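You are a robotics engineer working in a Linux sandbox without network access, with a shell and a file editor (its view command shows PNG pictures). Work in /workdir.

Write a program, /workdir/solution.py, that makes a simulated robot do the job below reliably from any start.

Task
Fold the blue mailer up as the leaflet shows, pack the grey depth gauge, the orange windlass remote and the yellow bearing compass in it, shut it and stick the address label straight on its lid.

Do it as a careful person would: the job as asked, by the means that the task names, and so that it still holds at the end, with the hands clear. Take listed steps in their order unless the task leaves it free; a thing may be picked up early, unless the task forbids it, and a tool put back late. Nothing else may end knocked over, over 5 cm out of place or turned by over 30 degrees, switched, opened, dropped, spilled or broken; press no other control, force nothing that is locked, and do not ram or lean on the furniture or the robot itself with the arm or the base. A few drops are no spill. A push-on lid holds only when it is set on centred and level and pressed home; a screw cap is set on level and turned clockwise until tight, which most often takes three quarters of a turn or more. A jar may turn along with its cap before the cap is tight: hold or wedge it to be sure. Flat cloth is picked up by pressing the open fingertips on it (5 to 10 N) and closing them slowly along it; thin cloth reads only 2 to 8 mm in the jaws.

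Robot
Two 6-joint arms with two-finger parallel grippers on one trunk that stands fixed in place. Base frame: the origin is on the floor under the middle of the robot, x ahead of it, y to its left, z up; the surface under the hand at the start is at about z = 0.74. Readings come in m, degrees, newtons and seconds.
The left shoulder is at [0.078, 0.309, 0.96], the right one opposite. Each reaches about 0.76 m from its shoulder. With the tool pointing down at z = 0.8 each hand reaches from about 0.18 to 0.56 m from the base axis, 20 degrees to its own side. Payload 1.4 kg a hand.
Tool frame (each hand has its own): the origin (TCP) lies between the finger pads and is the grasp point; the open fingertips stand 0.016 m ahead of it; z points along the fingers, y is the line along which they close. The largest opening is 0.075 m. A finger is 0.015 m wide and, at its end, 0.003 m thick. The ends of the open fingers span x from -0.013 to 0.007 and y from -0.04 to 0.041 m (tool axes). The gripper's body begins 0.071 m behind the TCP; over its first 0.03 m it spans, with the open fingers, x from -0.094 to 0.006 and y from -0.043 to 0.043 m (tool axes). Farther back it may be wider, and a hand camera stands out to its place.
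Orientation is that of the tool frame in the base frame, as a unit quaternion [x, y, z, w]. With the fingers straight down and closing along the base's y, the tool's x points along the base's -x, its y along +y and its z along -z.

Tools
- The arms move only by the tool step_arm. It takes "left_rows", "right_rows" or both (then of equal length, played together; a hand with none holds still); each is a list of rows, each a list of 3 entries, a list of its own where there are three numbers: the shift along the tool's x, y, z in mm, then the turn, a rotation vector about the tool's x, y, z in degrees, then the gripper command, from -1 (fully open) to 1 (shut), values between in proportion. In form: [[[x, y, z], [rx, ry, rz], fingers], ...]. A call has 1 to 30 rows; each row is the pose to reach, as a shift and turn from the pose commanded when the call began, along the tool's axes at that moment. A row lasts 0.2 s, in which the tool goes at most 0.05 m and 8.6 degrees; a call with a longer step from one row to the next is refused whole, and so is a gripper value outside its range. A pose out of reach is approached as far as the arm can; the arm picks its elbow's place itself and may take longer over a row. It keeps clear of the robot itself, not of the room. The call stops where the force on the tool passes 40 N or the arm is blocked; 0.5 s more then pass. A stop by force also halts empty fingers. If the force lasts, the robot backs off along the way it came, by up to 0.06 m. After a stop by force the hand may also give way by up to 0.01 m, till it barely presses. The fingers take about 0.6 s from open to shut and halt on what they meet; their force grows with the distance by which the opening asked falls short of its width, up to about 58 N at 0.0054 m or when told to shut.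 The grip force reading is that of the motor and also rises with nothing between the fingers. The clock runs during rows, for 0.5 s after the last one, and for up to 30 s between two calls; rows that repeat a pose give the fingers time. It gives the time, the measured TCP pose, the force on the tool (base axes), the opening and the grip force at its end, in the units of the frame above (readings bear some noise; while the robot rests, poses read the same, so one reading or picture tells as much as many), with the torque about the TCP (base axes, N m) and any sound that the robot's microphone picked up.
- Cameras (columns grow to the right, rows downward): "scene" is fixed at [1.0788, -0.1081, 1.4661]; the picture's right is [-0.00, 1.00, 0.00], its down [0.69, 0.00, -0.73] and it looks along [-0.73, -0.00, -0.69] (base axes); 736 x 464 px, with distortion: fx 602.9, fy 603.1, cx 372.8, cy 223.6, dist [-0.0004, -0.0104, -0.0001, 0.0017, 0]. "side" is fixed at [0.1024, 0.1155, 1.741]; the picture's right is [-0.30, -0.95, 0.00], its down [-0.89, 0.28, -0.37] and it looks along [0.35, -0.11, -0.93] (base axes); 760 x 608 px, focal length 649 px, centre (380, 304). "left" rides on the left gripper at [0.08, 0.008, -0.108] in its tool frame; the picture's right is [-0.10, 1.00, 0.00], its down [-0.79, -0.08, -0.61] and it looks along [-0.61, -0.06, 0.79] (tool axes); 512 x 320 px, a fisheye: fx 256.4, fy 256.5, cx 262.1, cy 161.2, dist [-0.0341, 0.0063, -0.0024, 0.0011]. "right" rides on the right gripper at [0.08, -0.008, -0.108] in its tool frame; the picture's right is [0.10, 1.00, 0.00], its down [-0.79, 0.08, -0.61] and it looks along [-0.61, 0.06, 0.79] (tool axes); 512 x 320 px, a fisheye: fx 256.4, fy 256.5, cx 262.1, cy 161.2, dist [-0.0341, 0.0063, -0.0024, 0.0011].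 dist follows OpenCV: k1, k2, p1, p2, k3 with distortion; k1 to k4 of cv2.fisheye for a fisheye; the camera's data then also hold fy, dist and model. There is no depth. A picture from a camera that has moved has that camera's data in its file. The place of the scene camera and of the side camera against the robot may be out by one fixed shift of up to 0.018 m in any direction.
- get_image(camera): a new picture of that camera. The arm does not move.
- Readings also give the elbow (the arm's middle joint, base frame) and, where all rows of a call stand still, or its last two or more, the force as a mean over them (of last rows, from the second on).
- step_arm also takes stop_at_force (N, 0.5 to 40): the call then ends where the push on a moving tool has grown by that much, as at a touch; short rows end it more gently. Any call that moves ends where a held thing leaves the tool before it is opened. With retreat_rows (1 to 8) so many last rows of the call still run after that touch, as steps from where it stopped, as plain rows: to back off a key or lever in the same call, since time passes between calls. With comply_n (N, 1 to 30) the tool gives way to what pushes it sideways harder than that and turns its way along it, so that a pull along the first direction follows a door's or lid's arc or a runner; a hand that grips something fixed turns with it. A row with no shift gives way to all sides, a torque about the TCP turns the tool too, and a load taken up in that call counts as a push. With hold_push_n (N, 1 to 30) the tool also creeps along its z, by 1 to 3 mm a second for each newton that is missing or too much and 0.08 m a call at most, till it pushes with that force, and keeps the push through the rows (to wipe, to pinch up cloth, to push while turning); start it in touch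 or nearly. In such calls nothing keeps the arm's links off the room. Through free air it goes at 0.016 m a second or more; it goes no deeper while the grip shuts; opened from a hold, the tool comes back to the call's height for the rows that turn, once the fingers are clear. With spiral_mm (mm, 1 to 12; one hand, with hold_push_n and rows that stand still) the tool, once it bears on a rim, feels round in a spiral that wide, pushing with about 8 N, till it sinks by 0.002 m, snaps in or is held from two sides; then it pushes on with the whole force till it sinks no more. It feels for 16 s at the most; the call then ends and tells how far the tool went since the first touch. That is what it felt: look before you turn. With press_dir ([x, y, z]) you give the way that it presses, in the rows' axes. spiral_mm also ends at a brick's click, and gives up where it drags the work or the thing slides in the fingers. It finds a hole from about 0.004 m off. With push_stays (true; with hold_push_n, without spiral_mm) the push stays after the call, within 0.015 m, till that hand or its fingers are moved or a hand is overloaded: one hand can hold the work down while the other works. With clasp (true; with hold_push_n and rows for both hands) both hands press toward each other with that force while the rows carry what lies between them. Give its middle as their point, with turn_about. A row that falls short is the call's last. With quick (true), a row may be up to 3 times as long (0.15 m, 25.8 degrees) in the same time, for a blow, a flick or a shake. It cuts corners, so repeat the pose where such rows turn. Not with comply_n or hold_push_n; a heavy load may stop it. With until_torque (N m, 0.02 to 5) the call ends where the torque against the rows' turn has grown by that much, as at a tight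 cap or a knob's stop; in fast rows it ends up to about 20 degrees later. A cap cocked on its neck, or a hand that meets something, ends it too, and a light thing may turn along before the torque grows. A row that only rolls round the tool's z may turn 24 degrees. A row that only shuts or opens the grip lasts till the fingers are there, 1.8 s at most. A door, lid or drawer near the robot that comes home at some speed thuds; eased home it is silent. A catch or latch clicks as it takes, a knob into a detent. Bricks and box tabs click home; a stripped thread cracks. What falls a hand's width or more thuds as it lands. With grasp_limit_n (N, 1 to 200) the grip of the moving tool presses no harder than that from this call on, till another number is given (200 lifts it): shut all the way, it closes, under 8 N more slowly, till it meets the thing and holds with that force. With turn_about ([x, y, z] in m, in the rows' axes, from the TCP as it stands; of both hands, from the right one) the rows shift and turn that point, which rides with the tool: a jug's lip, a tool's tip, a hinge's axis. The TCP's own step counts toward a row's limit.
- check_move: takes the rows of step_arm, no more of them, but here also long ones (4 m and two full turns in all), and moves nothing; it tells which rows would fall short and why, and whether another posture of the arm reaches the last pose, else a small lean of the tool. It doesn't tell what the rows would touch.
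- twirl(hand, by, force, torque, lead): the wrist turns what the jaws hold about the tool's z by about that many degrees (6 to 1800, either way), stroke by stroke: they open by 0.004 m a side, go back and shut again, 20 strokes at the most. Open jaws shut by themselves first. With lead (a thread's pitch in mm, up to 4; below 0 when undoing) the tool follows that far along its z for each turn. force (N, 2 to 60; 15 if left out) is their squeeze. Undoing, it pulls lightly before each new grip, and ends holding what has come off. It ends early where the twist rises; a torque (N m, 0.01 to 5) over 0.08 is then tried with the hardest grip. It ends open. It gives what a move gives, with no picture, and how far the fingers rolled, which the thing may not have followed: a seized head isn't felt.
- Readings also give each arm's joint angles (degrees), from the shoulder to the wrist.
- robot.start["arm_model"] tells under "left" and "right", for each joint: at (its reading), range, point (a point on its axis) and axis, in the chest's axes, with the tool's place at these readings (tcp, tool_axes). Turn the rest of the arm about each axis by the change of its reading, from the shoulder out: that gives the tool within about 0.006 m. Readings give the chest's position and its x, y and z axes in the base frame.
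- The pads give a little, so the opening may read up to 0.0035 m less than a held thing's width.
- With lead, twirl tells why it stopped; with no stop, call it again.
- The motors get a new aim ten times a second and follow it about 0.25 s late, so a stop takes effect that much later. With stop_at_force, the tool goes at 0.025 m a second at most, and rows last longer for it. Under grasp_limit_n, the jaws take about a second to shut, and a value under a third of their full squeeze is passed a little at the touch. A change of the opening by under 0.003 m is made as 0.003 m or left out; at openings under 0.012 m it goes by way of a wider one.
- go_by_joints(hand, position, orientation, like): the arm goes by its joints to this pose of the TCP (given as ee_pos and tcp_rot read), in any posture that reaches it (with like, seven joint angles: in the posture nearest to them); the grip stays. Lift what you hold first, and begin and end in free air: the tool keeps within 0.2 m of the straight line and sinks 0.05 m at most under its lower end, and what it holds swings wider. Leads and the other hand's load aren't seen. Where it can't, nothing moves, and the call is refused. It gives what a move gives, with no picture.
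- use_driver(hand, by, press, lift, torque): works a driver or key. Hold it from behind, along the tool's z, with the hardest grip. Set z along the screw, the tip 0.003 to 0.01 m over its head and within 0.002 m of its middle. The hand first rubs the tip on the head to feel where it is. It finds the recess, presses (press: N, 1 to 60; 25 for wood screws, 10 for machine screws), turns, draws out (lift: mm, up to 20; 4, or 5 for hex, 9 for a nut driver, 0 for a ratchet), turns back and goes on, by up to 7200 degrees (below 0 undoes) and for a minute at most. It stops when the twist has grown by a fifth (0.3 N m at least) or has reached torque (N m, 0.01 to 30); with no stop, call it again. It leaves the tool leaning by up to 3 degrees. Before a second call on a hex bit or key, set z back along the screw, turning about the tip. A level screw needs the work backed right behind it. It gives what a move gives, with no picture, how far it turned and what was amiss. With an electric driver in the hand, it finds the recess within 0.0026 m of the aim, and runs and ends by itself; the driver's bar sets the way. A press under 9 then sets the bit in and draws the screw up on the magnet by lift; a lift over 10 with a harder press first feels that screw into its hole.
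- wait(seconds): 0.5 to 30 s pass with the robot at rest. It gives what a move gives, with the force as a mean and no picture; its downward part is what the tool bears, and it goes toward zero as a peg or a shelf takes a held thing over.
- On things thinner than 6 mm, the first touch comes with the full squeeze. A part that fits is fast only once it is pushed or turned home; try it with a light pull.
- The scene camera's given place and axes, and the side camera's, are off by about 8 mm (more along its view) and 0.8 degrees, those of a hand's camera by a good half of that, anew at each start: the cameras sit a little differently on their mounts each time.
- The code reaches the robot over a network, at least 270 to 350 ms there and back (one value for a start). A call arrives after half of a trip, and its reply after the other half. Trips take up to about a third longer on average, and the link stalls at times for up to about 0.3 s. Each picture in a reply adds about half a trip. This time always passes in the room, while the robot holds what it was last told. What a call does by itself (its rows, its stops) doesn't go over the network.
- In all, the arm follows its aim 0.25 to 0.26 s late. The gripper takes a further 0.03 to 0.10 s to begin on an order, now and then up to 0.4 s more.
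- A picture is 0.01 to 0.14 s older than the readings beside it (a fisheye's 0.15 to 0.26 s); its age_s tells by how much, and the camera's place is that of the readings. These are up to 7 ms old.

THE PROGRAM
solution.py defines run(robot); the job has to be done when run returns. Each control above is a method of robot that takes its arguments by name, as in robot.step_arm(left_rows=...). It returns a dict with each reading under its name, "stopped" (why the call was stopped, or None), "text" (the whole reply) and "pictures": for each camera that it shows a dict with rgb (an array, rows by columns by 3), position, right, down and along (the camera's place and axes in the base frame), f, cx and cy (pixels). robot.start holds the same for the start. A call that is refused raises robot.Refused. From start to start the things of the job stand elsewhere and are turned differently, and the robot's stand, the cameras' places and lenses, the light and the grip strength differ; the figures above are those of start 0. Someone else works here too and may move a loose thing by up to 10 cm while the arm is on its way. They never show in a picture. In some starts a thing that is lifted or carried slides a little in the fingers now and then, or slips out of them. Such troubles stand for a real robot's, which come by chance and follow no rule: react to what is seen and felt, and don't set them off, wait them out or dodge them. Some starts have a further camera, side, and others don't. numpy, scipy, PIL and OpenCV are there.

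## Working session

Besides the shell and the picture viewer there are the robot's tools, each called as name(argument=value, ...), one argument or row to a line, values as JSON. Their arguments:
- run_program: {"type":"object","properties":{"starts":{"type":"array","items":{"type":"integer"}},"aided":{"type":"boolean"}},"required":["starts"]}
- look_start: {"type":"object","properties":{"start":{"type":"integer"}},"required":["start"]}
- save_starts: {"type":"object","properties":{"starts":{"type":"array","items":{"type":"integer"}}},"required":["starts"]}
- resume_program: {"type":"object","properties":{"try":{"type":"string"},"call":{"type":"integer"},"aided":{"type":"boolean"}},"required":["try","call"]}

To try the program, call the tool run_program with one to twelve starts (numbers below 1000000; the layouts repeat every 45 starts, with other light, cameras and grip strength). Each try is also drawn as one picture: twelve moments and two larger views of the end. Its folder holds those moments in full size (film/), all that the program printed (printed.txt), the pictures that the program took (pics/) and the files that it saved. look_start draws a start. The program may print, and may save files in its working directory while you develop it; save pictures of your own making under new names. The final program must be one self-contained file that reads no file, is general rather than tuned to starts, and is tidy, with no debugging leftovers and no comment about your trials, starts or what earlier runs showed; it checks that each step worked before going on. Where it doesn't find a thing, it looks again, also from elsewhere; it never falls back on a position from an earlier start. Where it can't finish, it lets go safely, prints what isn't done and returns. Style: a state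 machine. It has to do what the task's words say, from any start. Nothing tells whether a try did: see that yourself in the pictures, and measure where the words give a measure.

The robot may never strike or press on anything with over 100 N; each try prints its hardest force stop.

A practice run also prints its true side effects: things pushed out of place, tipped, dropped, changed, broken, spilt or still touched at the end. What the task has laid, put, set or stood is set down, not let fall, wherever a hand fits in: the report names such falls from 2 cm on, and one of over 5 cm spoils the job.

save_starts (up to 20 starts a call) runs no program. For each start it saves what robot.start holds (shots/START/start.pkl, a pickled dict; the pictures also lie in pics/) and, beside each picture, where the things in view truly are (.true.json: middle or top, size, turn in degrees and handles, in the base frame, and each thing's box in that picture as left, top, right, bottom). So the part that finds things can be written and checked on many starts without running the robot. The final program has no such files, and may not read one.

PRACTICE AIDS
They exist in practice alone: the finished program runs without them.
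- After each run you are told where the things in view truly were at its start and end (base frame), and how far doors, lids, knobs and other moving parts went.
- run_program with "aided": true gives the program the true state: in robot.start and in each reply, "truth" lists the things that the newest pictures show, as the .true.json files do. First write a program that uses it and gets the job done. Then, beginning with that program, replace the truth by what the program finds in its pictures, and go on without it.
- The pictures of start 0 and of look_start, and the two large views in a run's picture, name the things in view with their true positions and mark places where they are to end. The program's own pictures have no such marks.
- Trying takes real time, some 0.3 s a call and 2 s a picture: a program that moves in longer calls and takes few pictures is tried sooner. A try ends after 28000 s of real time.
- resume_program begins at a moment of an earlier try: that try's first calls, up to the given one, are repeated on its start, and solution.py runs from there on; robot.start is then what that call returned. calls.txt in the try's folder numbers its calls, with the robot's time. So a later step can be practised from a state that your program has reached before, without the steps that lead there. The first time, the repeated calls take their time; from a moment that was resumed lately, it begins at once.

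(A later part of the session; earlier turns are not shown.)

```bash
cd /workdir/dev && cat p30_fit.py p40_arm.py p42_room.py
```

```text
# ---------------------------------------------------------------- the mailer in pictures

def outline_samples(step=0.004):
    """Points on the panels' outlines: panel, place, outward normal, and whether the edge is a cut one."""
    polygons = [p[3].astype(np.float32) for p in PANELS.values()]
    rows = []
    for index, polygon in enumerate(polygons):
        for a, b in zip(polygon, np.roll(polygon, -1, 0)):
            length = float(np.linalg.norm(b - a))
            normal = np.array([b[1] - a[1], a[0] - b[0]]) / length
            count = max(1, int(length / step))
            for t in (np.arange(count) + 0.5) / count:
                u, v = a + t * (b - a)
                notch, tab = abs(v) < 0.012 and u < -0.12, abs(v) > 0.24 and 0.02 < abs(u) < 0.045
                beside = tuple(float(c) for c in (u, v) + normal * 0.0005)
                cut = all(cv2.pointPolygonTest(p, beside, False) < 0 for p in polygons)
                far = tuple(float(c) for c in (u, v) + normal * 0.005)
                slit = cut and any(cv2.pointPolygonTest(p, far, False) >= 0 for p in polygons)
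                if not notch and not tab:
                    rows.append((index, u, v, *normal, cut, slit))
    rows = np.array(rows)
    return rows[:, 0].astype(int), rows[:, 1:3], rows[:, 3:5], rows[:, 5] > 0, rows[:, 6] > 0


def carried_by():
    """[i, j]: whether panel i moves when the crease of panel j is folded."""
    table = np.zeros((len(NAMES), len(NAMES)), bool)
    for i, name in enumerate(NAMES):
        while name is not None:
            table[i, NAMES.index(name)] = True
            name = PANELS[name][0]
    return table


def outline_bounds():
    """For each panel the half planes (nx, ny, offset) that bound it."""
    bounds = np.zeros((len(NAMES), max(len(p[3]) for p in PANELS.values()), 3))
    for index, (_, _, _, outline) in enumerate(PANELS.values()):
        hull = cv2.convexHull(outline.astype(np.float32))[:, 0].astype(float)
        for k, (a, b) in enumerate(zip(hull, np.roll(hull, -1, 0))):
            normal = unit((b[1] - a[1], a[0] - b[0]))
            bounds[index, k] = *normal, normal @ a
    return bounds


SAMPLE_PANEL, SAMPLE_PLACE, SAMPLE_NORMAL, SAMPLE_CUT, SAMPLE_SLIT = outline_samples()
CARRIED, BOUNDS = carried_by(), outline_bounds()


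def first_hits(frames, eye, points):
    """Where the rays through these points first meet a panel: the share of the way (inf for none), the panel."""
    rotation, origin = frames[:, :3, :3], frames[:, :3, 3]
    start = np.einsum('pi,pij->pj', eye - origin, rotation)
    rays = (points - eye) @ rotation
    with np.errstate(divide='ignore', invalid='ignore'):
        share = (CARD / 2 - start[:, None, 2]) / rays[..., 2]
        place = start[:, None, :2] + share[..., None] * rays[..., :2]
        inside = (place @ BOUNDS[..., :2].transpose(0, 2, 1) <= BOUNDS[:, None, :, 2] + 1e-9).all(2)
    share = np.where(inside & (share > 0), share, np.inf)
    return share.min(0), share.argmin(0)


def visible_edges(view, frames):
    """Edge samples that the view should show: index, place, outward direction, and whether card lies behind."""
    m = frames[SAMPLE_PANEL]
    middle = np.einsum('nij,nj->ni', m[:, :3, :2], SAMPLE_PLACE) + m[:, :3, 2] * CARD / 2 + m[:, :3, 3]
    normal = np.einsum('nij,nj->ni', m[:, :3, :2], SAMPLE_NORMAL)
    face = m[:, :3, 2]
    distance = np.linalg.norm(middle - view.eye, axis=1)
    out = np.cross(np.cross(face, normal), middle - view.eye)
    out *= (np.sign((out * normal).sum(1) + 1e-12) / np.linalg.norm(out, axis=1))[:, None]
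    corner = middle + face * (np.sign((face * out).sum(1)) * CARD / 2)[:, None]
    pixel = (distance / view.focal[0])[:, None]
    beyond, other = first_hits(frames, view.eye, corner + out * 3.5 * pixel)
    before = first_hits(frames, view.eye, middle - normal * 0.001)[0]
    clear = 1 - 0.004 / distance
    backed = np.isfinite(beyond)
    slit = SAMPLE_SLIT & ~backed & np.isfinite(first_hits(frames, view.eye, middle + normal * 0.005)[0])
    askew = abs((frames[other, :3, 2] * face).sum(1)) < 0.85
    keep = (~slit & (before > clear) & (beyond > clear) & view.shows(view.project(corner), 5)
            & (~backed | (SAMPLE_CUT & askew & (beyond > 1 + 0.006 / distance))))
    index = np.flatnonzero(keep)
    index = index[~view.hidden(corner[index])]
    return index, corner[index], out[index], backed[index]


def find_edges(view, pixels, normals, reach, backed):
    """For each line across an edge: how far out the picture shows the edge (nan where it does not)."""
    spacing = np.maximum(reach / 16, 0.4)[:, None]
    steps = np.arange(-24, 25) * spacing
    lines = pixels[:, None] + steps[..., None] * normals[:, None]
    blue, light = view.sample(view.blueness, lines), view.sample(view.light, lines)
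    steps, inner, outer = steps[:, 7:-7], blue[:, :-14], blue[:, 14:]
    fall = (blue[:, 5:-9] - blue[:, 9:-5]) * ((inner > 0.12) & (outer < 0.6 * inner - 0.08))
    shade = abs(light[:, 5:-9] - light[:, 9:-5]) * ((inner > 0.12) & (outer > 0.12))
    strength = np.where(backed[:, None], shade, fall) * (abs(steps) <= reach[:, None] + spacing)
    strength *= view.shows(lines[:, 7:-7])
    best = np.clip((strength * (1 - 0.4 * (steps / reach[:, None]) ** 2)).argmax(1), 1, steps.shape[1] - 2)
    rows = np.arange(len(best))
    a, b, c = strength[rows, best - 1], strength[rows, best], strength[rows, best + 1]
    offset = steps[rows, best] + spacing[:, 0] * np.clip(0.5 * (a - c) / (a - 2 * b + c - 1e-9), -1, 1)
    return np.where((b > 0.06) & (b >= a) & (b >= c), offset, np.nan)


class Fit:
    """Moves the mailer, its folds and the cameras, each within its doubt, till the edges match the pictures."""

    def __init__(self, mailer, views, place_doubt, fold_doubt, rounds=9):
        self.start, self.views, self.place_doubt = mailer, views, place_doubt
        self.fold_doubt = np.array([fold_doubt.get(name, 0.0) for name in NAMES[1:]])
        self.start_poses = [view.pose for view in views]
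        self.bounds = np.cumsum([0, place_doubt.shape[1], len(self.fold_doubt)] + [v.slack.shape[1] for v in views])
        self.x = np.zeros(self.bounds[-1])
        self.mailer = mailer
        for k in range(rounds):
            self.improve(3 * 0.6 ** k if k < rounds - 2 else 0)

    def part(self, k):
        return slice(self.bounds[k], self.bounds[k + 1])

    def measure(self, k, frames, width):
        """Rows of the linear problem for one view."""
        view = self.views[k]
        index, points, out, backed = visible_edges(view, frames)
        if not len(index):
            return np.zeros((0, len(self.x))), *np.zeros((4, 0))
        pixels = view.project(points)
        slope = np.stack([view.project(points + a * 1e-5) - pixels for a in (X, Y, Z)], 2) * 1e5
        along = np.einsum('nij,nj->ni', slope, np.cross(out, points - view.eye))
        normals = along[:, ::-1] * (1, -1) / np.linalg.norm(along, axis=1)[:, None]
        normals *= np.sign(np.einsum('ni,nij,nj->n', normals, slope, out))[:, None]
        pull = np.einsum('ni,nij->nj', normals, slope)
        lever = np.c_[pull, np.cross(points, pull)]
        creases = twist(carry(frames, CREASE_POINTS), turned(frames, CREASE_AXES))
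        rows = np.zeros((len(index), len(self.x)))
        rows[:, self.part(0)] = lever @ self.place_doubt
        rows[:, self.part(1)] = (lever @ creases.T * CARRIED[SAMPLE_PANEL[index]])[:, 1:] * np.radians(self.fold_doubt)
        rows[:, self.part(2 + k)] = -lever @ view.slack
        reach = np.clip(width * np.linalg.norm(rows, axis=1), 2.5, 45)
        noise = np.hypot(0.4, 0.0005 * np.linalg.norm(pull, axis=1)) * np.where(backed, 1.7, 1)
        return rows, find_edges(view, pixels, normals, reach, backed), np.maximum(noise, reach / 5), index, backed

    def improve(self, width):
        frames = self.mailer.frames()
        parts = [self.measure(k, frames, width) for k in range(len(self.views))]
        rows, offsets, noise, index, backed = (np.concatenate(column) for column in zip(*parts))
        found = np.isfinite(offsets)
        rows, offsets, noise = rows[found], offsets[found], noise[found]
        step = np.zeros(len(self.x))
        for scale in (3, 2, 1.5, 1.2, 1):
            weight = 0.25 / noise ** 2 / (1 + ((offsets - rows @ step) / (scale * noise)) ** 2)
            self.information = (rows.T * weight) @ rows
            step = np.linalg.solve(self.information + np.eye(len(step)), (rows.T * weight) @ offsets - self.x)
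        self.x += step
        self.spread = np.sqrt(np.diag(np.linalg.inv(self.information + np.eye(len(step)))))
        matched = np.zeros(len(found), bool)
        matched[found] = abs(offsets - rows @ step) < 2 * noise
        self.panel, self.matched, self.backed = SAMPLE_PANEL[index.astype(int)], matched, backed > 0
        folds = np.array(list(self.start.folds.values())) + self.x[self.part(1)] * self.fold_doubt
        self.mailer = Mailer(twisted(self.start.place, self.place_doubt @ self.x[self.part(0)]), zip(NAMES[1:], folds))
        for k, view in enumerate(self.views):
            view.pose = twisted(self.start_poses[k], view.slack @ self.x[self.part(2 + k)])

    @property
    def quality(self):
        """The share of the expected outline that the pictures show where it should be."""
        return self.matched[~self.backed].sum() / max(30, (~self.backed).sum())


# ---------------------------------------------------------------- moving the arms

STIFFNESS = np.radians([80, 80, 80, 10, 10, 10.0])
FRICTION = np.array([0.16, 0.38, 0.25, 0.24, 0.26, 0.22])
SLACK = np.array([0.15, 0.15, 0.2, 0.25, 0.2, 0.25])
SAG = np.array([0, 0.05, 0.08, 0.45, 0.28, 0])
LINK_MASSES = np.array([0, 1.2, 0.98, 0.47, 0.36, 0.6])
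LINK_CENTRES = np.array([(0, 0, 0), (0, 0, 0.13), (0.12, 0, 0.05), (0.06, 0, 0.05), (0.03, 0, 0), (0.08, 0, 0)])


class Setback(Exception):
    """A step did not go as it should."""


def gravity_torque(frames):
    borne = np.triu(np.ones((6, 6))) * LINK_MASSES
    centres = borne @ carry(frames[..., :6, :, :], LINK_CENTRES)
    twists = joint_twists(frames)
    return -9.81 * (twists[..., 2] * borne.sum(1) + (twists[..., 3:] * cross(centres, Z)).sum(-1))


class Step:
    """A true pose of the tool with its opening, and the force that the point `at` is to exert there.

    `card` is the mailer as it will then be, `touch` names the panels that the fingers may touch, and `told` is the
    opening asked for where it differs from the one expected.
    """

    def __init__(self, pose, opening, force=(0, 0, 0), at=None, card=None, touch=(), told=None):
        self.pose, self.opening, self.force = pose, opening, np.asarray(force, float)
        self.at = carry(pose, (0, 0, TIP)) if at is None else at
        self.card, self.touch, self.told = card, touch, opening if told is None else told

    def boosted(self, factor):
        return Step(self.pose, self.opening, self.force * factor, self.at, self.card, self.touch, self.told)

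    def yielding(self, frames):
        """How far each joint's aim has to lie beyond its place for the force."""
        return joint_torques(frames, self.at, self.force) / STIFFNESS


class Arm:
    """One arm: what it was last told, and how its readings relate to where it truly is."""

    def __init__(self, hand, reading):
        self.hand = hand
        self.nominal, self.true = Linkage(hand), Linkage(hand)
        self.read(reading)
        self.aim, self.grip = self.reading.copy(), self.opening
        self.errors = np.array([np.zeros(6), SAG])
        self.mount = np.eye(4)
        self.seen, self.trim, self.heading, self.load = np.zeros((4, 6))
        self.goal = self.reading.copy()

    def read(self, reading):
        self.reading = self.nominal.solve(pose_of(self.hand, reading))[0]
        self.opening = reading[self.hand + '_opening']
        self.squeeze = reading[self.hand + '_grasp_force']
        self.force = np.array(reading[self.hand + '_ft_force'])

    def error(self, q):
        """How far the joints truly are from these readings: by a fixed amount, and by the weight on each."""
        return self.errors[0] + self.errors[1] * gravity_torque(self.nominal.frames(q)) + self.seen

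    def joints_at(self, q):
        return q + self.error(q)

    def reading_at(self, joints):
        return joints - self.error(joints - self.errors[0])

    @property
    def joints(self):
        return self.joints_at(self.reading)

    @property
    def pose(self):
        return self.true.tool(self.joints)

    @property
    def meant(self):
        """The true pose that the arm was last sent to."""
        return self.true.tool(self.joints_at(self.goal))

    def row(self, goal, load, opening):
        """The aim that brings the joints to goal against their friction and a load."""
        self.heading = np.where(abs(goal - self.goal) > 0.02, np.sign(goal - self.goal), self.heading)
        self.goal, self.load = goal, load
        return np.clip(goal + load + self.trim + FRICTION * self.heading, JOINT_LOW + 0.3, JOINT_HIGH - 0.3), opening

    def resync(self):
        self.aim, self.goal = self.reading.copy(), self.reading.copy()
        self.heading, self.load = np.zeros((2, 6))


class Motion:
    """Plays steps on the robot and keeps both arms' state."""

    def __init__(self, robot):
        self.robot, self.reply = robot, robot.start
        self.arms = {hand: Arm(hand, robot.start) for hand in SIDE}

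    def take(self, reply):
        self.reply = reply
        for arm in self.arms.values():
            arm.read(reply)

    def wait(self, seconds):
        self.take(self.robot.wait(seconds=seconds))

    def rows_for(self, paths, speed, rate):
        rows, shares = {hand: [] for hand in paths}, np.linspace(0, 1, 5)[:, None]
        for k in range(max(len(path) for path in paths.values())):
            legs, count = {}, 1
            for hand, path in paths.items():
                arm, step = self.arms[hand], path[min(k, len(path) - 1)]
                joints = arm.true.solve(step.pose)[0]
                goal, load = arm.reading_at(joints), step.yielding(arm.true.frames(joints))
                legs[hand] = (arm.goal, goal, arm.load, load, step.told)
                for extra, most, most_turn in ((0, speed, rate), (1, 0.035, 6.5)):
                    poses = arm.nominal.tool((arm.goal + extra * arm.load) * (1 - shares) + (goal + extra * load) * shares)
                    way, angle = 4 * np.max(apart(poses[:-1], poses[1:]), axis=1)
                    count = max(count, math.ceil(max(way / most, angle / most_turn) - 0.01))
            for hand, (a, b, load_a, load_b, opening) in legs.items():
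                for t in np.arange(1, count + 1) / count:
                    rows[hand].append(self.arms[hand].row(a + t * (b - a), load_a + t * (load_b - load_a), opening))
        return rows

    def play(self, paths, speed=0.03, rate=6.5, **options):
        """Goes through the steps of one or both hands; speed (m) and rate (degrees) are the most for one row."""
        rows = self.rows_for(paths, speed, rate)
        for k in range(0, len(next(iter(rows.values()))), 30):
            call = {}
            for hand, aims in rows.items():
                arm = self.arms[hand]
                back = inverse(arm.nominal.tool(arm.aim))
                moves = [(back @ arm.nominal.tool(q), opening) for q, opening in aims[k:k + 30]]
                call[hand + '_rows'] = [[(m[:3, 3] * 1000).tolist(), np.degrees(rotvec(m[:3, :3])).tolist(),
                                         float(np.clip(1 - 2 * opening / OPEN, -1, 1))] for m, opening in moves]
                arm.aim, arm.grip = aims[k:k + 30][-1]
            self.take(self.robot.step_arm(**call, **options))
            short = 'out of reach' in self.reply['text']
            if self.reply['stopped'] or short:
                for hand in rows:
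                    self.arms[hand].resync()
                raise Setback(self.reply['stopped'] or 'the arm fell short of a pose')

    def move(self, hand, steps, **options):
        self.play({hand: steps if isinstance(steps, list) else [steps]}, **options)

    def bear(self, hand, steps, boost=1.0, **options):
        """Goes through steps that push on something, with as much more or less force as it takes to keep up."""
        arm = self.arms[hand]
        for step in steps:
            self.move(hand, step.boosted(boost), **options)
            if size(step.force) > 0.5:
                torques = joint_torques(arm.true.frames(arm.joints), step.at, step.force)
                lack = torques @ (arm.goal - arm.reading) / (torques @ (torques / STIFFNESS))
                boost = float(np.clip(boost + 0.5 * lack, 0.3, 2.2))
        return boost

    def settle(self, hands, within=0.0012):
        """In free air: takes up what the joints still lack of their goal."""
        for attempt in range(3):
            paths = {}
            for hand in hands:
                arm = self.arms[hand]
                pose, (way, angle) = arm.meant, apart(arm.pose, arm.meant)
                lack = arm.goal - arm.reading
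                if way > within or angle > 0.6:
                    arm.trim = np.clip(arm.trim + 0.8 * lack, -2, 2)
                    arm.goal = np.where(abs(lack) > 0.08, arm.reading, arm.goal)
                    paths[hand] = [Step(pose, arm.grip)]
            if not paths:
                return
            self.play(paths)


# ---------------------------------------------------------------- keeping clear
# Margins are scaled so that 0 is a touch or a limit and 1 is comfortable.

BERTH = np.r_[np.clip(0.25 * (TIP - SHUT_HAND[:, 2]), 0.004, 0.012), np.full(sum(len(b) for _, b in ARM), 0.015)]
FINGERS, FINGERTIPS = np.flatnonzero(JAW), np.flatnonzero(SHUT_HAND[:, 2] > 0.005)


def panel_gaps(balls, frames, far=0.03):
    """[..., ball, panel]: the gap between the two, up to far."""
    flat = balls.reshape(-1, 4)
    normals = frames[:, :3, 2]
    heights = abs(flat[:, :3] @ normals.T - (normals * frames[:, :3, 3]).sum(1) - CARD / 2) - CARD / 2
    gaps = np.full(heights.shape, far)
    for k, (m, bounds) in enumerate(zip(frames, BOUNDS)):
        near = np.flatnonzero(heights[:, k] - flat[:, 3] < far)
        beside = ((flat[near, :3] - m[:3, 3]) @ (m[:3, :2] @ bounds[:, :2].T) - bounds[:, 2]).max(1)
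        gaps[near, k] = np.minimum(np.hypot(np.maximum(beside, 0), np.maximum(heights[near, k], 0)) - flat[near, 3], far)
    return gaps.reshape(balls.shape[:-1] + (len(frames),))


class Posture:
    """An arm at some true joint angles: where it is, and where the robot's own guard takes it to be."""

    def __init__(self, arm, joints, opening, load=0, held=None):
        aim = arm.reading_at(joints) + load
        frames = arm.true.frames(joints)
        self.margin = (joint_margin(aim) - 1.5) / 10
        self.balls, self.told = arm_balls(frames, opening), arm_balls(arm.nominal.frames(aim), opening)
        self.held = None if held is None else moved_balls(frames[..., 6, :, :], held)

    def margin_to(self, other):
        gap = np.minimum(ball_gap(self.balls, other.balls) - 0.002, ball_gap(self.told, other.told) - 0.007)
        if self.held is not None:
            gap = np.minimum(gap, ball_gap(self.held, other.balls))
        return gap / 0.015


class Room:
    """What the arms must keep clear of: the table, the robot itself, and boxes around the things on the table."""

    def __init__(self):
        self.boxes = {}

    def add(self, name, place, half):
        self.boxes[name] = (inverse(place), np.array(half))

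    def gaps(self, balls):
        gaps = box_gaps(balls, *BASE)
        for back, half in self.boxes.values():
            gaps = np.minimum(gaps, box_gaps(moved_balls(back, balls), 0, half))
        return gaps

    def margins(self, posture, card, other, touch=()):
        """[..., 6]: margins to the joints' ends, the robot, the other arm, the things, the table and the card."""
        balls, told = posture.balls, posture.told[..., :HAND, :]
        own = np.minimum(box_gaps(told, *BASE).min(-1), ball_gap(told, posture.told[..., HAND:HAND + 6, :])) - 0.007
        things = ((self.gaps(balls) - 0.002) / BERTH).min(-1)
        table, panels = balls[..., 2] - balls[..., 3] - TABLE, panel_gaps(balls, card)
        if touch:
            table[..., FINGERTIPS] = panels[..., FINGERTIPS, :] = 1
            for name in touch:
                panels[..., FINGERS, NAMES.index(name)] = 1
        table, panels = (table / BERTH).min(-1), (panels.min(-1) / BERTH).min(-1)
        if posture.held is not None:
            held = posture.held
            things = np.minimum(things, self.gaps(held).min(-1) / 0.012)
            table = np.minimum(table, (held[..., 2] - held[..., 3] - TABLE).min(-1) / 0.012)
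            panels = np.minimum(panels, panel_gaps(held, card).min((-1, -2)) / 0.012)
        return vector(posture.margin, own / 0.012, 2 if other is None else posture.margin_to(other), things, table, panels)

    def route(self, arm, end, opening, card, other, held=None):
        """True joint angles to go through from where the arm is to end, or None."""
        def margin(joints):
            return self.margins(Posture(arm, joints, opening, held=held), card, other)[..., 1:].min(-1)

        ends = np.array([arm.joints_at(arm.goal), end])
        end_poses, end_margins = arm.true.tool(ends), margin(ends) - 0.15

        def clear(a, b):
            joints = np.linspace(a, b, int(abs(b - a).sum() / 2.5) + 3)
            way, angle = apart(arm.true.tool(joints)[:, None], end_poses)
            return (margin(joints) > np.minimum((end_margins + 12 * way + 0.01 * angle).min(1), 1.3)).all()

        if clear(*ends):
            return [end]
        random = np.random.default_rng(0)
        trees = [[[ends[0]]], [[end]]]
        for attempt in range(400):
            own, facing = trees[attempt % 2], trees[1 - attempt % 2]
            branch = own[int(random.random() ** 2 * len(own))]
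            pose = arm.true.tool(branch[-1])
            way = unit(random.normal(size=3) * min(1.0, attempt / 20) + Z - pose[:3, 2]) * random.uniform(0.03, 0.2)
            joints, stretch = arm.true.solve(shift(*way) @ pose)
            if len(branch) > 1:
                joints[3:] += random.random() ** 2 * (facing[0][0] - joints)[3:]
            joints = np.clip(joints, JOINT_LOW + 10, JOINT_HIGH - 10)
            if stretch < 3 or not clear(branch[-1], joints):
                continue
            own.append(branch + [joints])
            for far in sorted(facing, key=lambda b: abs(b[-1] - joints).sum())[:3]:
                if clear(joints, far[-1]):
                    path = own[-1] + far[::-1]
                    return (path[::-1] if attempt % 2 else path)[1:]
        return None


def optimise(rate, low, high, random, count=240, rounds=5):
    """The best of many tries within the bounds; rate gives the score of each row of a stack of them."""
    low, high = np.array(low, float), np.array(high, float)
    tries = random.uniform(low, high, (2 * count, len(low)))
    scores = rate(tries)
    for k in range(rounds):
        best = np.argsort(-scores)[:max(4, 30 >> k)]
        noise = random.normal(size=(count, len(low))) * (high - low) * 0.16 * 0.65 ** k
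        new = np.clip(tries[random.choice(best, count)] + noise * (random.random(noise.shape) < 0.7), low, high)
        tries, scores = np.vstack([tries[best], new]), np.r_[scores[best], rate(new)]
    return tries[scores.argmax()], scores.max()
```

```bash
cd /workdir/dev && cat p45_eyes.py p50_work.py p55_flap.py
```

```text
# ---------------------------------------------------------------- looking

def own_hand_mask(view, tool, opening):
    """Where a hand camera's picture shows the hand itself, or nothing."""
    finger = np.array([(0.007, 0, 0.016), (0.007, 0.003, 0.016), (-0.005, 0, 0.016), (-0.005, 0.003, 0.016),
                       (0.007, 0.007, -0.018), (0.007, 0.022, -0.055), (0.007, 0.022, -0.068), (0.007, 0, -0.068),
                       (-0.05, 0, -0.033), (-0.094, 0, -0.05), (-0.094, 0, -0.068)]) + (0, opening / 2, 0)
    palm = np.array([(x, y, z) for x in (-0.094, 0.008) for y in (-0.05, 0, 0.05) for z in (-0.062, -0.1)])
    mask = np.zeros(view.rgb.shape[:2], np.uint8)
    for part in (finger, finger * (1, -1, 1), palm):
        cv2.fillConvexPoly(mask, cv2.convexHull(view.project(carry(tool, part)).round().astype(np.int32)), 1)
    rim = cv2.morphologyEx((view.smooth.max(2) < 14).astype(np.uint8), cv2.MORPH_OPEN, np.ones((5, 5), np.uint8))
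    rim[:, 70:-70] = 0
    return cv2.dilate(mask | rim, np.ones((7, 7), np.uint8))


def card_evidence(view):
    """For each pixel: 1 where it shows the mailer's blue, -1 where it clearly does not, 0 where it is grey."""
    red, green, blue = np.moveaxis(view.smooth, 2, 0)
    hue = (green - red) / np.maximum(blue - red, 1)
    card = (view.blueness > 0.15) & (hue > 0.2) & (hue < 0.7)
    other = (view.blueness < -0.1) | ((green > blue + 8) & (green > red + 8))
    return (card.astype(np.float32) - other) * (view.mask == 0)


def table_map(view, image, height, xs, ys):
    """The image as seen from above on a level plane; 0 where the view does not show the plane."""
    grid = np.stack([*np.meshgrid(xs, ys, indexing='ij'), np.full((len(xs), len(ys)), height)], -1)
    pixels = view.project(grid)
    seen = view.shows(pixels) & ((grid - view.eye) @ view.pose[:3, 2] > 0.02)
    values = view.sample(image, pixels)
    return values * (seen if values.ndim == 2 else seen[..., None])


def search_blank(views):
    """The place of the flat blank, to about a centimetre."""
    cell = 0.006
    xs, ys = np.arange(-0.25, 1.05, cell), np.arange(-0.85, 0.85, cell)
    evidence = sum(table_map(view, card_evidence(view), TABLE, xs, ys) for view in views).astype(np.float32)
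    half, best = 60, (-np.inf,)
    for yaw in range(-180, 180, 4):
        shape = np.zeros((2 * half + 1, 2 * half + 1), np.uint8)
        for _, _, _, outline in PANELS.values():
            corners = outline @ turn(Z, yaw)[:2, :2].T / cell + half
            cv2.fillPoly(shape, [corners[:, ::-1].round().astype(np.int32)], 1)
        pattern = 2.0 * shape - cv2.dilate(shape, np.ones((9, 9), np.uint8))
        _, score, _, (j, i) = cv2.minMaxLoc(cv2.matchTemplate(evidence, pattern.astype(np.float32), cv2.TM_CCORR))
        best = max(best, (score, yaw, xs[i + half], ys[j + half]))
    return frame(turn(Z, best[1]), (best[2], best[3], TABLE))


class Eyes:
    """Takes pictures with the cameras' corrected places, and calibrates the arms and cameras on the flat blank."""

    ERROR_DOUBT = np.array([(1, 1, 1, 3, 2.5, 2.5), (0, 0.05, 0.12, 0.2, 0.2, 0)])
    STAND_DOUBT = np.array([0.01, 0.008, 0.006, 0.01, 0.02, 0.001])
    MOUNT_DOUBT = np.array([0.004, 0.004, 0.008, 0.007, 0.007, 0.007])

    def __init__(self, motion):
        self.robot, self.arms = motion.robot, motion.arms
        self.fixed = {name: None for name in self.robot.start['pictures'] if name not in SIDE}
        self.calibrated = False

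    def view(self, camera):
        view = View(self.robot.get_image(camera=camera)['pictures'][camera])
        view.camera = camera
        margin = (0, 0, 0, 0.008 if self.calibrated else 0.02)
        view.robot = np.vstack([arm_balls(arm.true.frames(arm.joints), arm.opening) + margin
                                for hand, arm in self.arms.items() if hand != camera])
        if camera in SIDE:
            arm = self.arms[camera]
            arm.seen = np.zeros(6)
            view.reading = arm.reading
            view.nominal = inverse(arm.nominal.tool(arm.reading)) @ view.pose
            view.pose = arm.pose @ view.nominal @ arm.mount
            view.mask = own_hand_mask(view, arm.pose, arm.opening)
            view.slack = (joint_twists(arm.true.frames(arm.joints)).T * np.radians(SLACK) if self.calibrated
                          else free_twists(view.eye, 0.012, 3))
        elif self.fixed[camera] is None:
            view.slack = free_twists(view.eye, 0.008, 0.6)
        else:
            view.pose, view.slack = self.fixed[camera], free_twists(view.eye, 0.001, 0.1)
        return view

    def fit(self, mailer, views, place_doubt, fold_doubt):
        """Fits the mailer to the views and keeps what that shows of where each hand is."""
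        fit = Fit(mailer, views, place_doubt, fold_doubt)
        for k, view in enumerate(views):
            if view.camera in SIDE and self.calibrated:
                self.arms[view.camera].seen = SLACK * fit.x[fit.part(2 + k)]
        return fit

    def calibrate(self, place, views):
        """Finds the joints' errors, the cameras' places and the blank's place; returns it and the misfit."""
        sights = []
        for view in views:
            fit = Fit(Mailer(place), [view], np.zeros((6, 0)), {}, rounds=11)
            if view.camera in SIDE and fit.quality > 0.5:
                doubt = view.slack @ np.linalg.inv(fit.information[-6:, -6:] + np.eye(6)) @ view.slack.T
                frames = self.arms[view.camera].nominal.frames(view.reading)
                slack = joint_twists(frames).T * np.radians(SLACK)
                whiten = np.linalg.inv(np.linalg.cholesky(doubt + slack @ slack.T))
                sights.append((view, np.array([np.ones(6), gravity_torque(frames)]), whiten))

        def unpack(x):
            arms = {hand: (part[:12].reshape(2, 6) * self.ERROR_DOUBT + (0 * SAG, SAG),
                           Linkage(hand, small_motion(part[12:18] * self.STAND_DOUBT)),
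                           small_motion(part[18:] * self.MOUNT_DOUBT))
                    for hand, part in zip(SIDE, x[3:].reshape(2, 24))}
            return place @ frame(turn(Z, x[2]), (0.01 * x[0], 0.01 * x[1], 0)) @ inverse(place), arms

        def misfits(x):
            moved, arms = unpack(x)
            rows = []
            for view, terms, whiten in sights:
                errors, linkage, mount = arms[view.camera]
                camera = linkage.tool(view.reading + (errors * terms).sum(0)) @ view.nominal @ mount
                seen = moved @ view.pose
                off = rotvec(seen[:3, :3] @ camera[:3, :3].T)
                rows.append(whiten @ np.r_[seen[:3, 3] - camera[:3, 3] - cross(off, camera[:3, 3]), off])
            return np.array(rows)

        x, weights = np.zeros(51), np.ones((len(sights), 1))
        for _ in range(4):
            x = least_squares(lambda x: np.r_[(misfits(x) * weights).ravel(), x], x, max_nfev=6, x_scale=1.0).x
            sizes = np.sqrt((misfits(x) ** 2).mean(1))
            weights = 1 / np.sqrt(1 + (sizes[:, None] / 1.5) ** 4)
        moved, arms = unpack(x)
        for hand, arm in self.arms.items():
            arm.errors, arm.true, arm.mount = arms[hand]
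        for view in views:
            if view.camera in self.fixed:
                self.fixed[view.camera] = moved @ view.pose
        good = [view.camera for (view, _, _), size in zip(sights, sizes) if size < 2]
        self.calibrated = min(good.count(hand) for hand in SIDE) >= 5
        return moved @ place, sizes


# ---------------------------------------------------------------- moving about and watching the mailer

def level_doubt(place, metres, degrees, lift=0.0, tilt=0.0):
    return free_twists(place[:3, 3], (metres, metres, lift), (tilt, tilt, degrees))


class Manoeuvre:
    """Named lists of steps, and further margins and a liking by which to choose among such manoeuvres."""

    def __init__(self, margins=(), liking=0.0, **parts):
        self.parts, self.margins, self.liking = parts, margins, liking

    def __getitem__(self, name):
        return self.parts[name]

    @property
    def steps(self):
        return [step for part in self.parts.values() for step in part]


class Workplace:
    """The robot, the room and the mailer as they are known, and the ways to move among them and look again."""

    def __init__(self, robot):
        self.motion = Motion(robot)
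        self.arms = self.motion.arms
        self.eyes = Eyes(self.motion)
        self.room = Room()
        self.random = np.random.default_rng(0)
        self.mailer = None

    def posture(self, hand):
        arm = self.arms[hand]
        return Posture(arm, arm.joints_at(arm.goal), max(arm.opening, arm.grip), arm.load)

    def sweep(self, hand, manoeuvre):
        """All the room that an arm takes in a manoeuvre, as one posture."""
        arm, steps = self.arms[hand], [step for step in manoeuvre.steps if step.card is not None]
        posture = Posture(arm, np.array([arm.true.solve(step.pose)[0] for step in steps]),
                          np.array([step.opening for step in steps]))
        keep = np.r_[0:2 * len(FINGER):3, 2 * len(FINGER):posture.balls.shape[1]]
        posture.balls, posture.told = posture.balls[:, keep].reshape(-1, 4), posture.told[:, keep].reshape(-1, 4)
        return posture

    def margins(self, hand, manoeuvre, other):
        """[..., margin]: the least margins of a manoeuvre, or of a stack of them."""
        arm, steps = self.arms[hand], [step for step in manoeuvre.steps if step.card is not None]
        solved = [arm.true.solve(step.pose) for step in steps]
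        reach = np.min([np.minimum(joint_margin(joints) + 4, stretch - 3) for joints, stretch in solved], 0) / 10
        least = np.full(reach.shape + (6,), 2.0)
        least[..., 0] = reach
        near = reach > min(0, np.median(reach))
        least[~near, 1:] = -3
        for step, (joints, _) in zip(steps, solved):
            load = step.yielding(arm.true.frames(joints))
            posture = Posture(arm, joints[near], np.broadcast_to(step.opening, reach.shape)[near], load[near])
            least[near] = np.minimum(least[near], self.room.margins(posture, step.card.frames(), other, step.touch))
        return np.concatenate([least] + [np.broadcast_to(m, reach.shape)[..., None] for m in manoeuvre.margins], -1)

    def plan(self, hand, build, bounds, other=None):
        """The arguments of build, within bounds, that give the best manoeuvre, and its least margin."""
        def rate(tries):
            manoeuvre = build(*tries.T)
            margins = self.margins(hand, manoeuvre, other)
            least = margins.min(-1)
            return (np.minimum(least, 0.9) + 0.3 * np.clip(margins, -3, 1.6).mean(-1)
                    + manoeuvre.liking * np.clip(least + 0.5, 0, 1))

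        best = optimise(rate, *zip(*bounds), self.random)[0]
        return best, self.margins(hand, build(*best[:, None]), other).min()

    def travel(self, hand, pose, opening, held=None, settle=True):
        """Takes a hand through free air to a pose."""
        arm = self.arms[hand]
        way, angle = apart(arm.meant, pose)
        if way > 0.12 or angle > 25:
            arm.seen = np.zeros(6)
        end = arm.true.solve(pose)[0]
        route = self.room.route(arm, end, max(opening, arm.opening), self.mailer.frames(), self.posture(OTHER[hand]), held)
        if route is None:
            raise Setback(f'no free way for the {hand} hand')
        self.motion.move(hand, [Step(arm.true.tool(joints), opening) for joints in route])
        if settle:
            self.motion.settle([hand])

    def park(self, hand, opening=OPEN):
        """Takes a hand aside, its camera toward the mailer."""
        s = SIDE[hand]
        self.travel(hand, frame(leaning(-70 * s, 0, -10), (0.31, 0.36 * s, 0.97)), opening, settle=False)

    def look(self, cameras, metres=0.003, degrees=1.0, folds=(), lift=0.0, tilt=0.0):
        """Fits the mailer to new pictures; the arguments say how far it may be from where it was taken to be."""
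        views = [self.eyes.view(camera) for camera in cameras]
        doubt = {name: 0.7 for name in NAMES[1:]} | dict(folds)
        fit = self.eyes.fit(self.mailer, views, level_doubt(self.mailer.place, metres, degrees, lift, tilt), doubt)
        self.mailer = fit.mailer
        return fit

    def sights_of(self, hand, count):
        """Joint angles from which a hand's camera looks at the blank."""
        yaw, about_x, about_y, u, v, height = self.random.uniform(
            (-180, -45, -40, -0.08, -0.06, 0.18), (180, 45, 35, 0.16, 0.14, 0.3), (60 * count, 6)).T
        rotation = leaning(yaw, about_x, about_y)
        gaze = turned(rotation, (-0.61, 0, 0.79))
        eye = carry(self.mailer.place, vector(u, SIDE[hand] * v, 0)) + scaled(gaze, height / gaze[:, 2])
        joints, stretch = self.arms[hand].true.solve(tool_at(rotation, eye, (0.08, 0, -0.108)))
        good = (gaze[:, 2] < -0.6) & (rotation[:, 2, 2] < -0.6) & (np.minimum(joint_margin(joints), stretch) > 8)
        return joints[good][:count]

    def next_sights(self, seen):
        """For both hands at once: the sights most unlike those so far that a straight move leads to."""
        card, choices = self.mailer.frames(), []
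        starts = {hand: arm.joints_at(arm.goal) for hand, arm in self.arms.items()}
        for pair in zip(*(self.sights_of(hand, 400) for hand in SIDE)):
            ends = dict(zip(SIDE, pair))
            postures = {hand: Posture(self.arms[hand], np.linspace(starts[hand], ends[hand], 16), OPEN) for hand in SIDE}
            margins = np.min([self.room.margins(postures[hand], card, postures[OTHER[hand]])[:, 1:].min(1)
                              for hand in SIDE], 0)
            if margins[-1] > 1.6 and margins.min() > min(1.6, margins[0] - 0.1):
                novelty = sum(min([80.0] + [size(ends[hand] - old[hand]) for old in seen]) for hand in SIDE)
                choices.append((novelty - 0.25 * max(abs(ends[hand] - starts[hand]).sum() for hand in SIDE), ends))
                if len(choices) == 6:
                    break
        if not choices:
            raise Setback('no free place to look at the blank from')
        return max(choices, key=lambda choice: choice[0])[1]

    def find_blank(self):
        """The flat blank's place from the fixed cameras; returns their views."""
        views = [self.eyes.view(camera) for camera in self.eyes.fixed]
        place = search_blank(views)
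        fit = Fit(Mailer(place), views, level_doubt(place, 0.012, 2.5), {})
        if fit.quality < 0.35:
            raise Setback('the flat mailer is not to be seen')
        self.mailer = fit.mailer
        return views

    def survey(self):
        """Looks at the flat blank from many sides with both hands, to learn where the hands truly are."""
        self.find_blank()
        place = self.mailer.place
        self.room.add('leaflet', place @ shift(0.5, 0, 0.17), (0.15, 0.3, 0.17))
        self.room.add('all', place @ shift(0, 0, 0), (0.5, 0.2, 0.015))
        for hand, s in SIDE.items():
            self.room.add(hand, place @ shift(0.15, 0.42 * s, 0.045), (0.35, 0.24, 0.045))
        seen, views = [], []
        for _ in range(8):
            seen.append(self.next_sights(seen))
            self.motion.play({hand: [Step(arm.true.tool(seen[-1][hand]), OPEN)] * 2 for hand, arm in self.arms.items()},
                             speed=0.035)
            views += [self.eyes.view(hand) for hand in SIDE]
        views += [self.eyes.view(camera) for camera in self.eyes.fixed]
        place, self.sizes = self.eyes.calibrate(place, views)
        self.mailer = Mailer(place)
        for name in ('all', *SIDE):
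            del self.room.boxes[name]
        if not self.eyes.calibrated:
            raise Setback('the views of the blank do not agree')


# ---------------------------------------------------------------- ways to fold a flap
# Each of these builds a manoeuvre from a few numbers, or a stack of manoeuvres from arrays of them.

FINGER_RIM = np.array([(x, side * np.interp(-z, (-0.016, 0, 0.03, 0.055), (0.0025, 0.004, 0.012, 0.022)), z)
                       for z in np.arange(TIP, -0.05, -0.003) for x in (0.007, z - 0.021) for side in (1, -1)])
CREASE_MOMENTS = (0.75, 1.05)


def depth_inside(name, points, way=None):
    """How far points of the flat blank lie inside a panel, or how far it is from them to its outline along a way."""
    bounds = BOUNDS[NAMES.index(name)]
    bounds = bounds[size(bounds[:, :2]) > 0]
    depths = bounds[:, 2] - points[..., :2] @ bounds[:, :2].T
    if way is not None:
        depths = depths / np.maximum(way[..., :2] @ bounds[:, :2].T, 0.01)
    return depths.min(-1)


class Flap:
    """A panel's own frame: x runs out from its crease, y along the crease, z out of its inner face."""

    def __init__(self, mailer, name):
        _, point, axis, outline = PANELS[name]
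        self.flat = frame(np.array([cross(Z, axis), -axis, Z]).T, point)
        self.frame, self.name = mailer.panel(name) @ self.flat, name
        self.axes, self.run = self.frame[:3, :3], -axis.sum()
        own = (outline - point[:2]) @ self.flat[:2, :2]
        self.length, self.moment = own[:, 0].max(), CREASE_MOMENTS[abs(axis).argmax()] * np.ptp(own[:, 1])

    def point(self, along, out, up=0.0):
        """along is the blank's u or v, whichever runs along the crease."""
        return carry(self.frame, vector(out, self.run * along, up))

    def folding(self, degrees):
        """The motion of the flap when it is folded further."""
        return hinge(self.frame[:3, 3], -self.axes[:, 1], degrees)

    def inside(self, along, out, way=None):
        return depth_inside(self.name, carry(self.flat, vector(out, self.run * along, 0)),
                            None if way is None else turned(self.flat, way))


def corner(lean):
    """The x of the fingertip's corner that leads when the tool leans about its y."""
    return 0.0005 - 0.0055 * np.tanh(lean / 3)


def sign(x):
    return np.where(x < 0, -1.0, 1.0)


def backed_off(pose, distance):
    return pose @ shift(0, 0, -distance)


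def edge_pinch(mailer, name, along, flip, lean, top):
    """Lifts a flap by top degrees: one fingertip bears down on its crease while the other squeezes its edge."""
    flap, flip, press, rest = Flap(mailer.folded({name: 0}), name), sign(flip), 17, mailer.folds[name]
    span = flap.length * math.cos(math.radians(rest)) + 0.004
    touch = [n for n in NAMES if CARRIED[NAMES.index(n), NAMES.index(name)]]

    def step(angle=0, out=0.0, tilt=0, height=0.0, force=0.0, share=0.0, told=None, card=None, opening=span):
        rotation = flap.axes @ turn(Y, math.degrees(CARD / span) + tilt) @ leaning(-90 * flip, 0, lean)
        foot = flap.point(along, opening - 0.005 + out, height - CARD / 2)
        pose = flap.folding(angle) @ tool_at(rotation, foot, vector(corner(lean), flip * opening / 2, TIP))
        at = carry(pose, vector(corner(lean), flip * opening * (share - 0.5), TIP))
        return Step(pose, opening, -force * Z, at, card, touch, told)

    if rest < 3:
        hover = step(0, 0.005, 3, 0.015, card=mailer)
        land = [step(0, 0.005, 3), step(0, 0.005, 3, 0, 2, 1), step(0, -0.001, 3, 0, 0.5, 1), step(force=3, share=0.5),
                step(force=press, share=0.15, card=mailer)]
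    else:
        wide = min(span + 0.01, OPEN)
        hover = step(height=0.015 + flap.length * math.sin(math.radians(rest)), card=mailer, opening=wide)
        land = [step(0, 0, -2, 0.002, opening=wide), step(0, 0, -2, 0.002, press, card=mailer, opening=wide)]
    return Manoeuvre(
        liking=top / 60 - (lean / 50) ** 2, hover=[hover], land=land,
        squeeze=[step(force=press, share=0.15 * (rest < 3), told=span / 2)] * 3,
        lift=[step(top * k / 12, force=press, told=span / 2, card=mailer if k % 6 == 0 else None) for k in range(1, 13)],
        leave=[step(top, force=press / 2, told=OPEN), step(top, told=OPEN, card=mailer),
               step(top, height=0.035 + 0.6 * flap.length * math.sin(math.radians(rest)), told=OPEN, card=mailer)])


def crank(states, name, along, out, slant, flip, skew=0, press=2):
    """Takes a flap by its faces and carries it through the states; the jaws meet it askew by skew degrees."""
    first, last, touch = Flap(states[0], name), Flap(states[-1], name), [name]
    heading = turn(Z, slant)
    rotation = heading @ turn(Y, 90) @ leaning(90 * sign(flip))
    depth = np.clip(first.inside(along, out, heading[..., 0]), 0, 0.06)

    def grip(state):
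        flap = Flap(state, name)
        return tool_at(flap.axes @ rotation, flap.point(along, out))

    reach = np.minimum(first.length - out, depth + 0.012)
    meeting = hinge(first.point(along, out + reach / 2), -first.axes[:, 1], skew) @ grip(states[0])
    wide = np.minimum(0.02 + reach * math.sin(math.radians(abs(skew))), OPEN)
    held = states[0].folded({name: states[0].folds[name] + skew})
    return Manoeuvre(
        margins=[(first.inside(along, out) - 0.008) / 0.007, (0.045 - depth) / 0.015],
        hover=[Step(backed_off(meeting, depth + 0.014), wide, card=states[0])],
        enter=[Step(meeting, wide, card=states[0], touch=touch)],
        shut=[Step(grip(held), CARD, card=held, touch=touch, told=0)] * 2,
        fold=[Step(grip(state), CARD, -press * Z, first.point(along, 0), state, touch, 0) for state in states[1:-1]],
        ease=[Step(grip(states[-1]), CARD, card=states[-1], touch=touch, told=0)],
        leave=[Step(backed_off(grip(states[-1]), back), 0.022, card=states[-1], touch=touch)
               for back in (0, 0, depth + 0.016)])


def bearing(flap, rotation, along, depth, clear=0.0):
    """The pose in which the shut fingers bear on a flap's edge or outer face, where they touch, and a margin."""
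    local = flap.axes.T @ rotation
    past = local[..., 2, 2] < 0
    down = unit(vector(np.where(past, local[..., 0, 2], -1), 0, local[..., 2, 2] * past))
    away = vector(np.maximum(-down[..., 2], 1e-3), 0, np.minimum(down[..., 0], -0.05))
    tip = vector(flap.length, flap.run * along, 0) + scaled(down, depth)
    rim = (FINGER_RIM - (0, 0, TIP)) @ np.swapaxes(local, -1, -2) + tip[..., None, :]
    needed = np.minimum((-CARD / 2 - rim[..., 2]) / away[..., 2:], (flap.length - rim[..., 0]) / away[..., :1]).max(-1)
    pose = flap.frame @ tool_at(local, tip + scaled(away, needed + clear))
    contact = flap.point(along, flap.length - depth * np.clip(local[..., 2, 2] * 4, 0, 1))
    return pose, contact, np.minimum((-away[..., 2] - 0.3) / 0.35, (0.02 - needed) / 0.008)


def crease_force(state, name, crease, contact):
    """The force at a point of a panel that just bends a crease."""
    flap, root = Flap(state, name), Flap(state, crease)
    lever = (contact - root.frame[:3, 3]) @ flap.axes[:, 0]
    return scaled(flap.axes[:, 2], root.moment / np.maximum(lever, 0.02))


def push(states, name, along, depth, *angles):
    """Folds a flap through the states with the shut fingers; angles are those of the tool at the start and end."""
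    begin, end, touch, margins = np.array(angles[:3]), np.array(angles[3:]), [name], []
    folds = [state.folds[name] for state in states]

    def step(state, clear=0.0, effort=0.0):
        share = (state.folds[name] - folds[0]) / (max(folds) - folds[0])
        rotation = states[0].place[:3, :3] @ leaning(*(begin + share * (end - begin)))
        pose, contact, margin = bearing(Flap(state, name), rotation, along, depth, clear)
        margins.append(margin)
        return Step(pose, 0, effort * crease_force(state, name, name, contact), contact, state, touch)

    enter, leave = step(states[0], 0.006), step(states[-1], 0.008)
    fold = [step(state, 0, min(1, (state.folds[name] - folds[0]) / 28)) for state in states[:-1]]
    ease = [step(state, 0, (state.folds[name] - folds[-1]) / (max(folds) - folds[-1]))
            for state in states[-3::-1] if state.folds[name] > folds[-1]]
    return Manoeuvre(
        margins=[np.min(margins, 0)], liking=-(abs(end - begin).sum(0) / 300) ** 2,
        hover=[Step(backed_off(enter.pose, depth + 0.014), 0, card=states[0], touch=touch)], enter=[enter], fold=fold,
        leave=ease + [leave, Step(backed_off(leave.pose, depth + 0.016), 0, card=states[-1], touch=touch)])


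def roll(mailer, side, along, flip, depth, yaw, first_tilt, first_lean, lean):
    """Raises a side wall by its inner wall, rolls that over the ears and squeezes the two together."""
    outer, top, inner = touch = [side + part for part in (' outer', ' top', ' inner')]
    flip, margins, base = sign(flip), [], Flap(mailer.folded({outer: 0}), outer)
    rest, out, tilt = np.array([mailer.folds[name] for name in touch]), 0.04, 26

    def state(folds):
        return mailer.folded(dict(zip(touch, np.maximum(folds, rest))))

    def raising(folds, share, effort, clear=0.0):
        card = state(folds)
        rotation = (base.axes @ turn(Y, first_tilt + share * (tilt - first_tilt))
                    @ leaning(-90 * flip + yaw * (1 - share), 0, first_lean + share * (lean - first_lean)))
        flap = Flap(card, inner)
        pose, contact, margin = bearing(flap, rotation, along, depth + share * (flap.length - out - depth), clear)
        margins.append(margin)
        return Step(pose, 0, effort * crease_force(card, inner, outer, contact), contact, card, touch)

    def rolling(folds, tilt, opening=None, crease=inner, told=None):
        card = state(folds)
        rotation = base.axes @ turn(Y, tilt) @ leaning(-90 * flip, 0, lean)
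        contact = Flap(card, inner).point(along, out, -CARD / 2 - 0.0015)
        force = crease_force(card, inner, crease, contact)
        if opening is None:
            opening = (CARD / 2 - (contact - base.frame[:3, 3]) @ base.axes[:, 0]) / math.cos(math.radians(tilt)) - 0.0015
            force = force * Z
        pose = tool_at(rotation, contact, vector(corner(lean), -flip * (opening / 2 + 0.0015), TIP))
        return Step(pose, opening, force, contact, card, touch, told)

    enter, shut = raising((0, 0, 0), 0, 0, 0.006), rolling((90, 90, 90), 0, told=0)
    lift = [raising(folds, share, effort) for folds, share, effort in (
        ((0, 0, 0), 0, 0), ((7, 3, rest[2] + 4), 0.1, 0.7), ((18, 6, rest[2] + 8), 0.25, 1), ((32, 8, 28), 0.5, 1),
        ((48, 8, 30), 0.8, 1), ((64, 8, 30), 1, 1))]
    return Manoeuvre(
        margins=[np.min(margins, 0)], liking=-(lean / 60) ** 2 - (yaw / 90) ** 2,
        hover=[Step(backed_off(enter.pose, depth + 0.014), 0, card=mailer, touch=touch)], enter=[enter], lift=lift,
        spread=[rolling((66, 8, 30), tilt, opening, outer) for opening in np.linspace(0, OPEN, 6)],
        stand=[rolling(folds, tilt, OPEN, outer) for folds in ((80, 8, 30), (90, 10, 36), (90, 10, 48))],
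        over=[rolling((90, 10, 62), tilt, OPEN), rolling((90, 10, 76), tilt, 0.064), rolling((90, 10, 88), tilt)],
        down=[rolling(folds, less) for folds, less in (((90, 10, 102), 22), ((90, 14, 116), 17), ((90, 30, 118), 11),
                                                        ((90, 50, 115), 4))],
        shut=[shut] * 2,
        leave=[Step(shut.pose, 0.03), Step(shift(0, 0, 0.06) @ shut.pose, 0.03, card=shut.card, touch=touch)])


def bear_down(states, panels, u, v, yaw, lean, opening=0.04, press=15):
    """Holds the mailer down with both fingertips on one of its flat panels."""
    place = states[0].place
    pose = place @ tool_at(leaning(yaw, 0, lean), vector(u, v, CARD), vector(corner(lean), 0, TIP))
    across = turned(turn(Z, yaw), Y)[..., :2] * (opening / 2 + 0.002)
    tips = vector(u, v) + np.array([across, -across])
    inside = np.max([depth_inside(name, tips).min(0) for name in panels], 0)
    return Manoeuvre(
        margins=[(inside - 0.003) / 0.006],
        hover=[Step(shift(0, 0, 0.025) @ pose, opening, card=states[0])],
        land=[Step(pose, opening), Step(pose, opening, -press * Z)],
        stay=[Step(pose, opening, -press * Z, card=state, touch=panels) for state in states],
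        leave=[Step(pose, opening), Step(shift(0, 0, 0.025) @ pose, opening, card=states[-1])])
```

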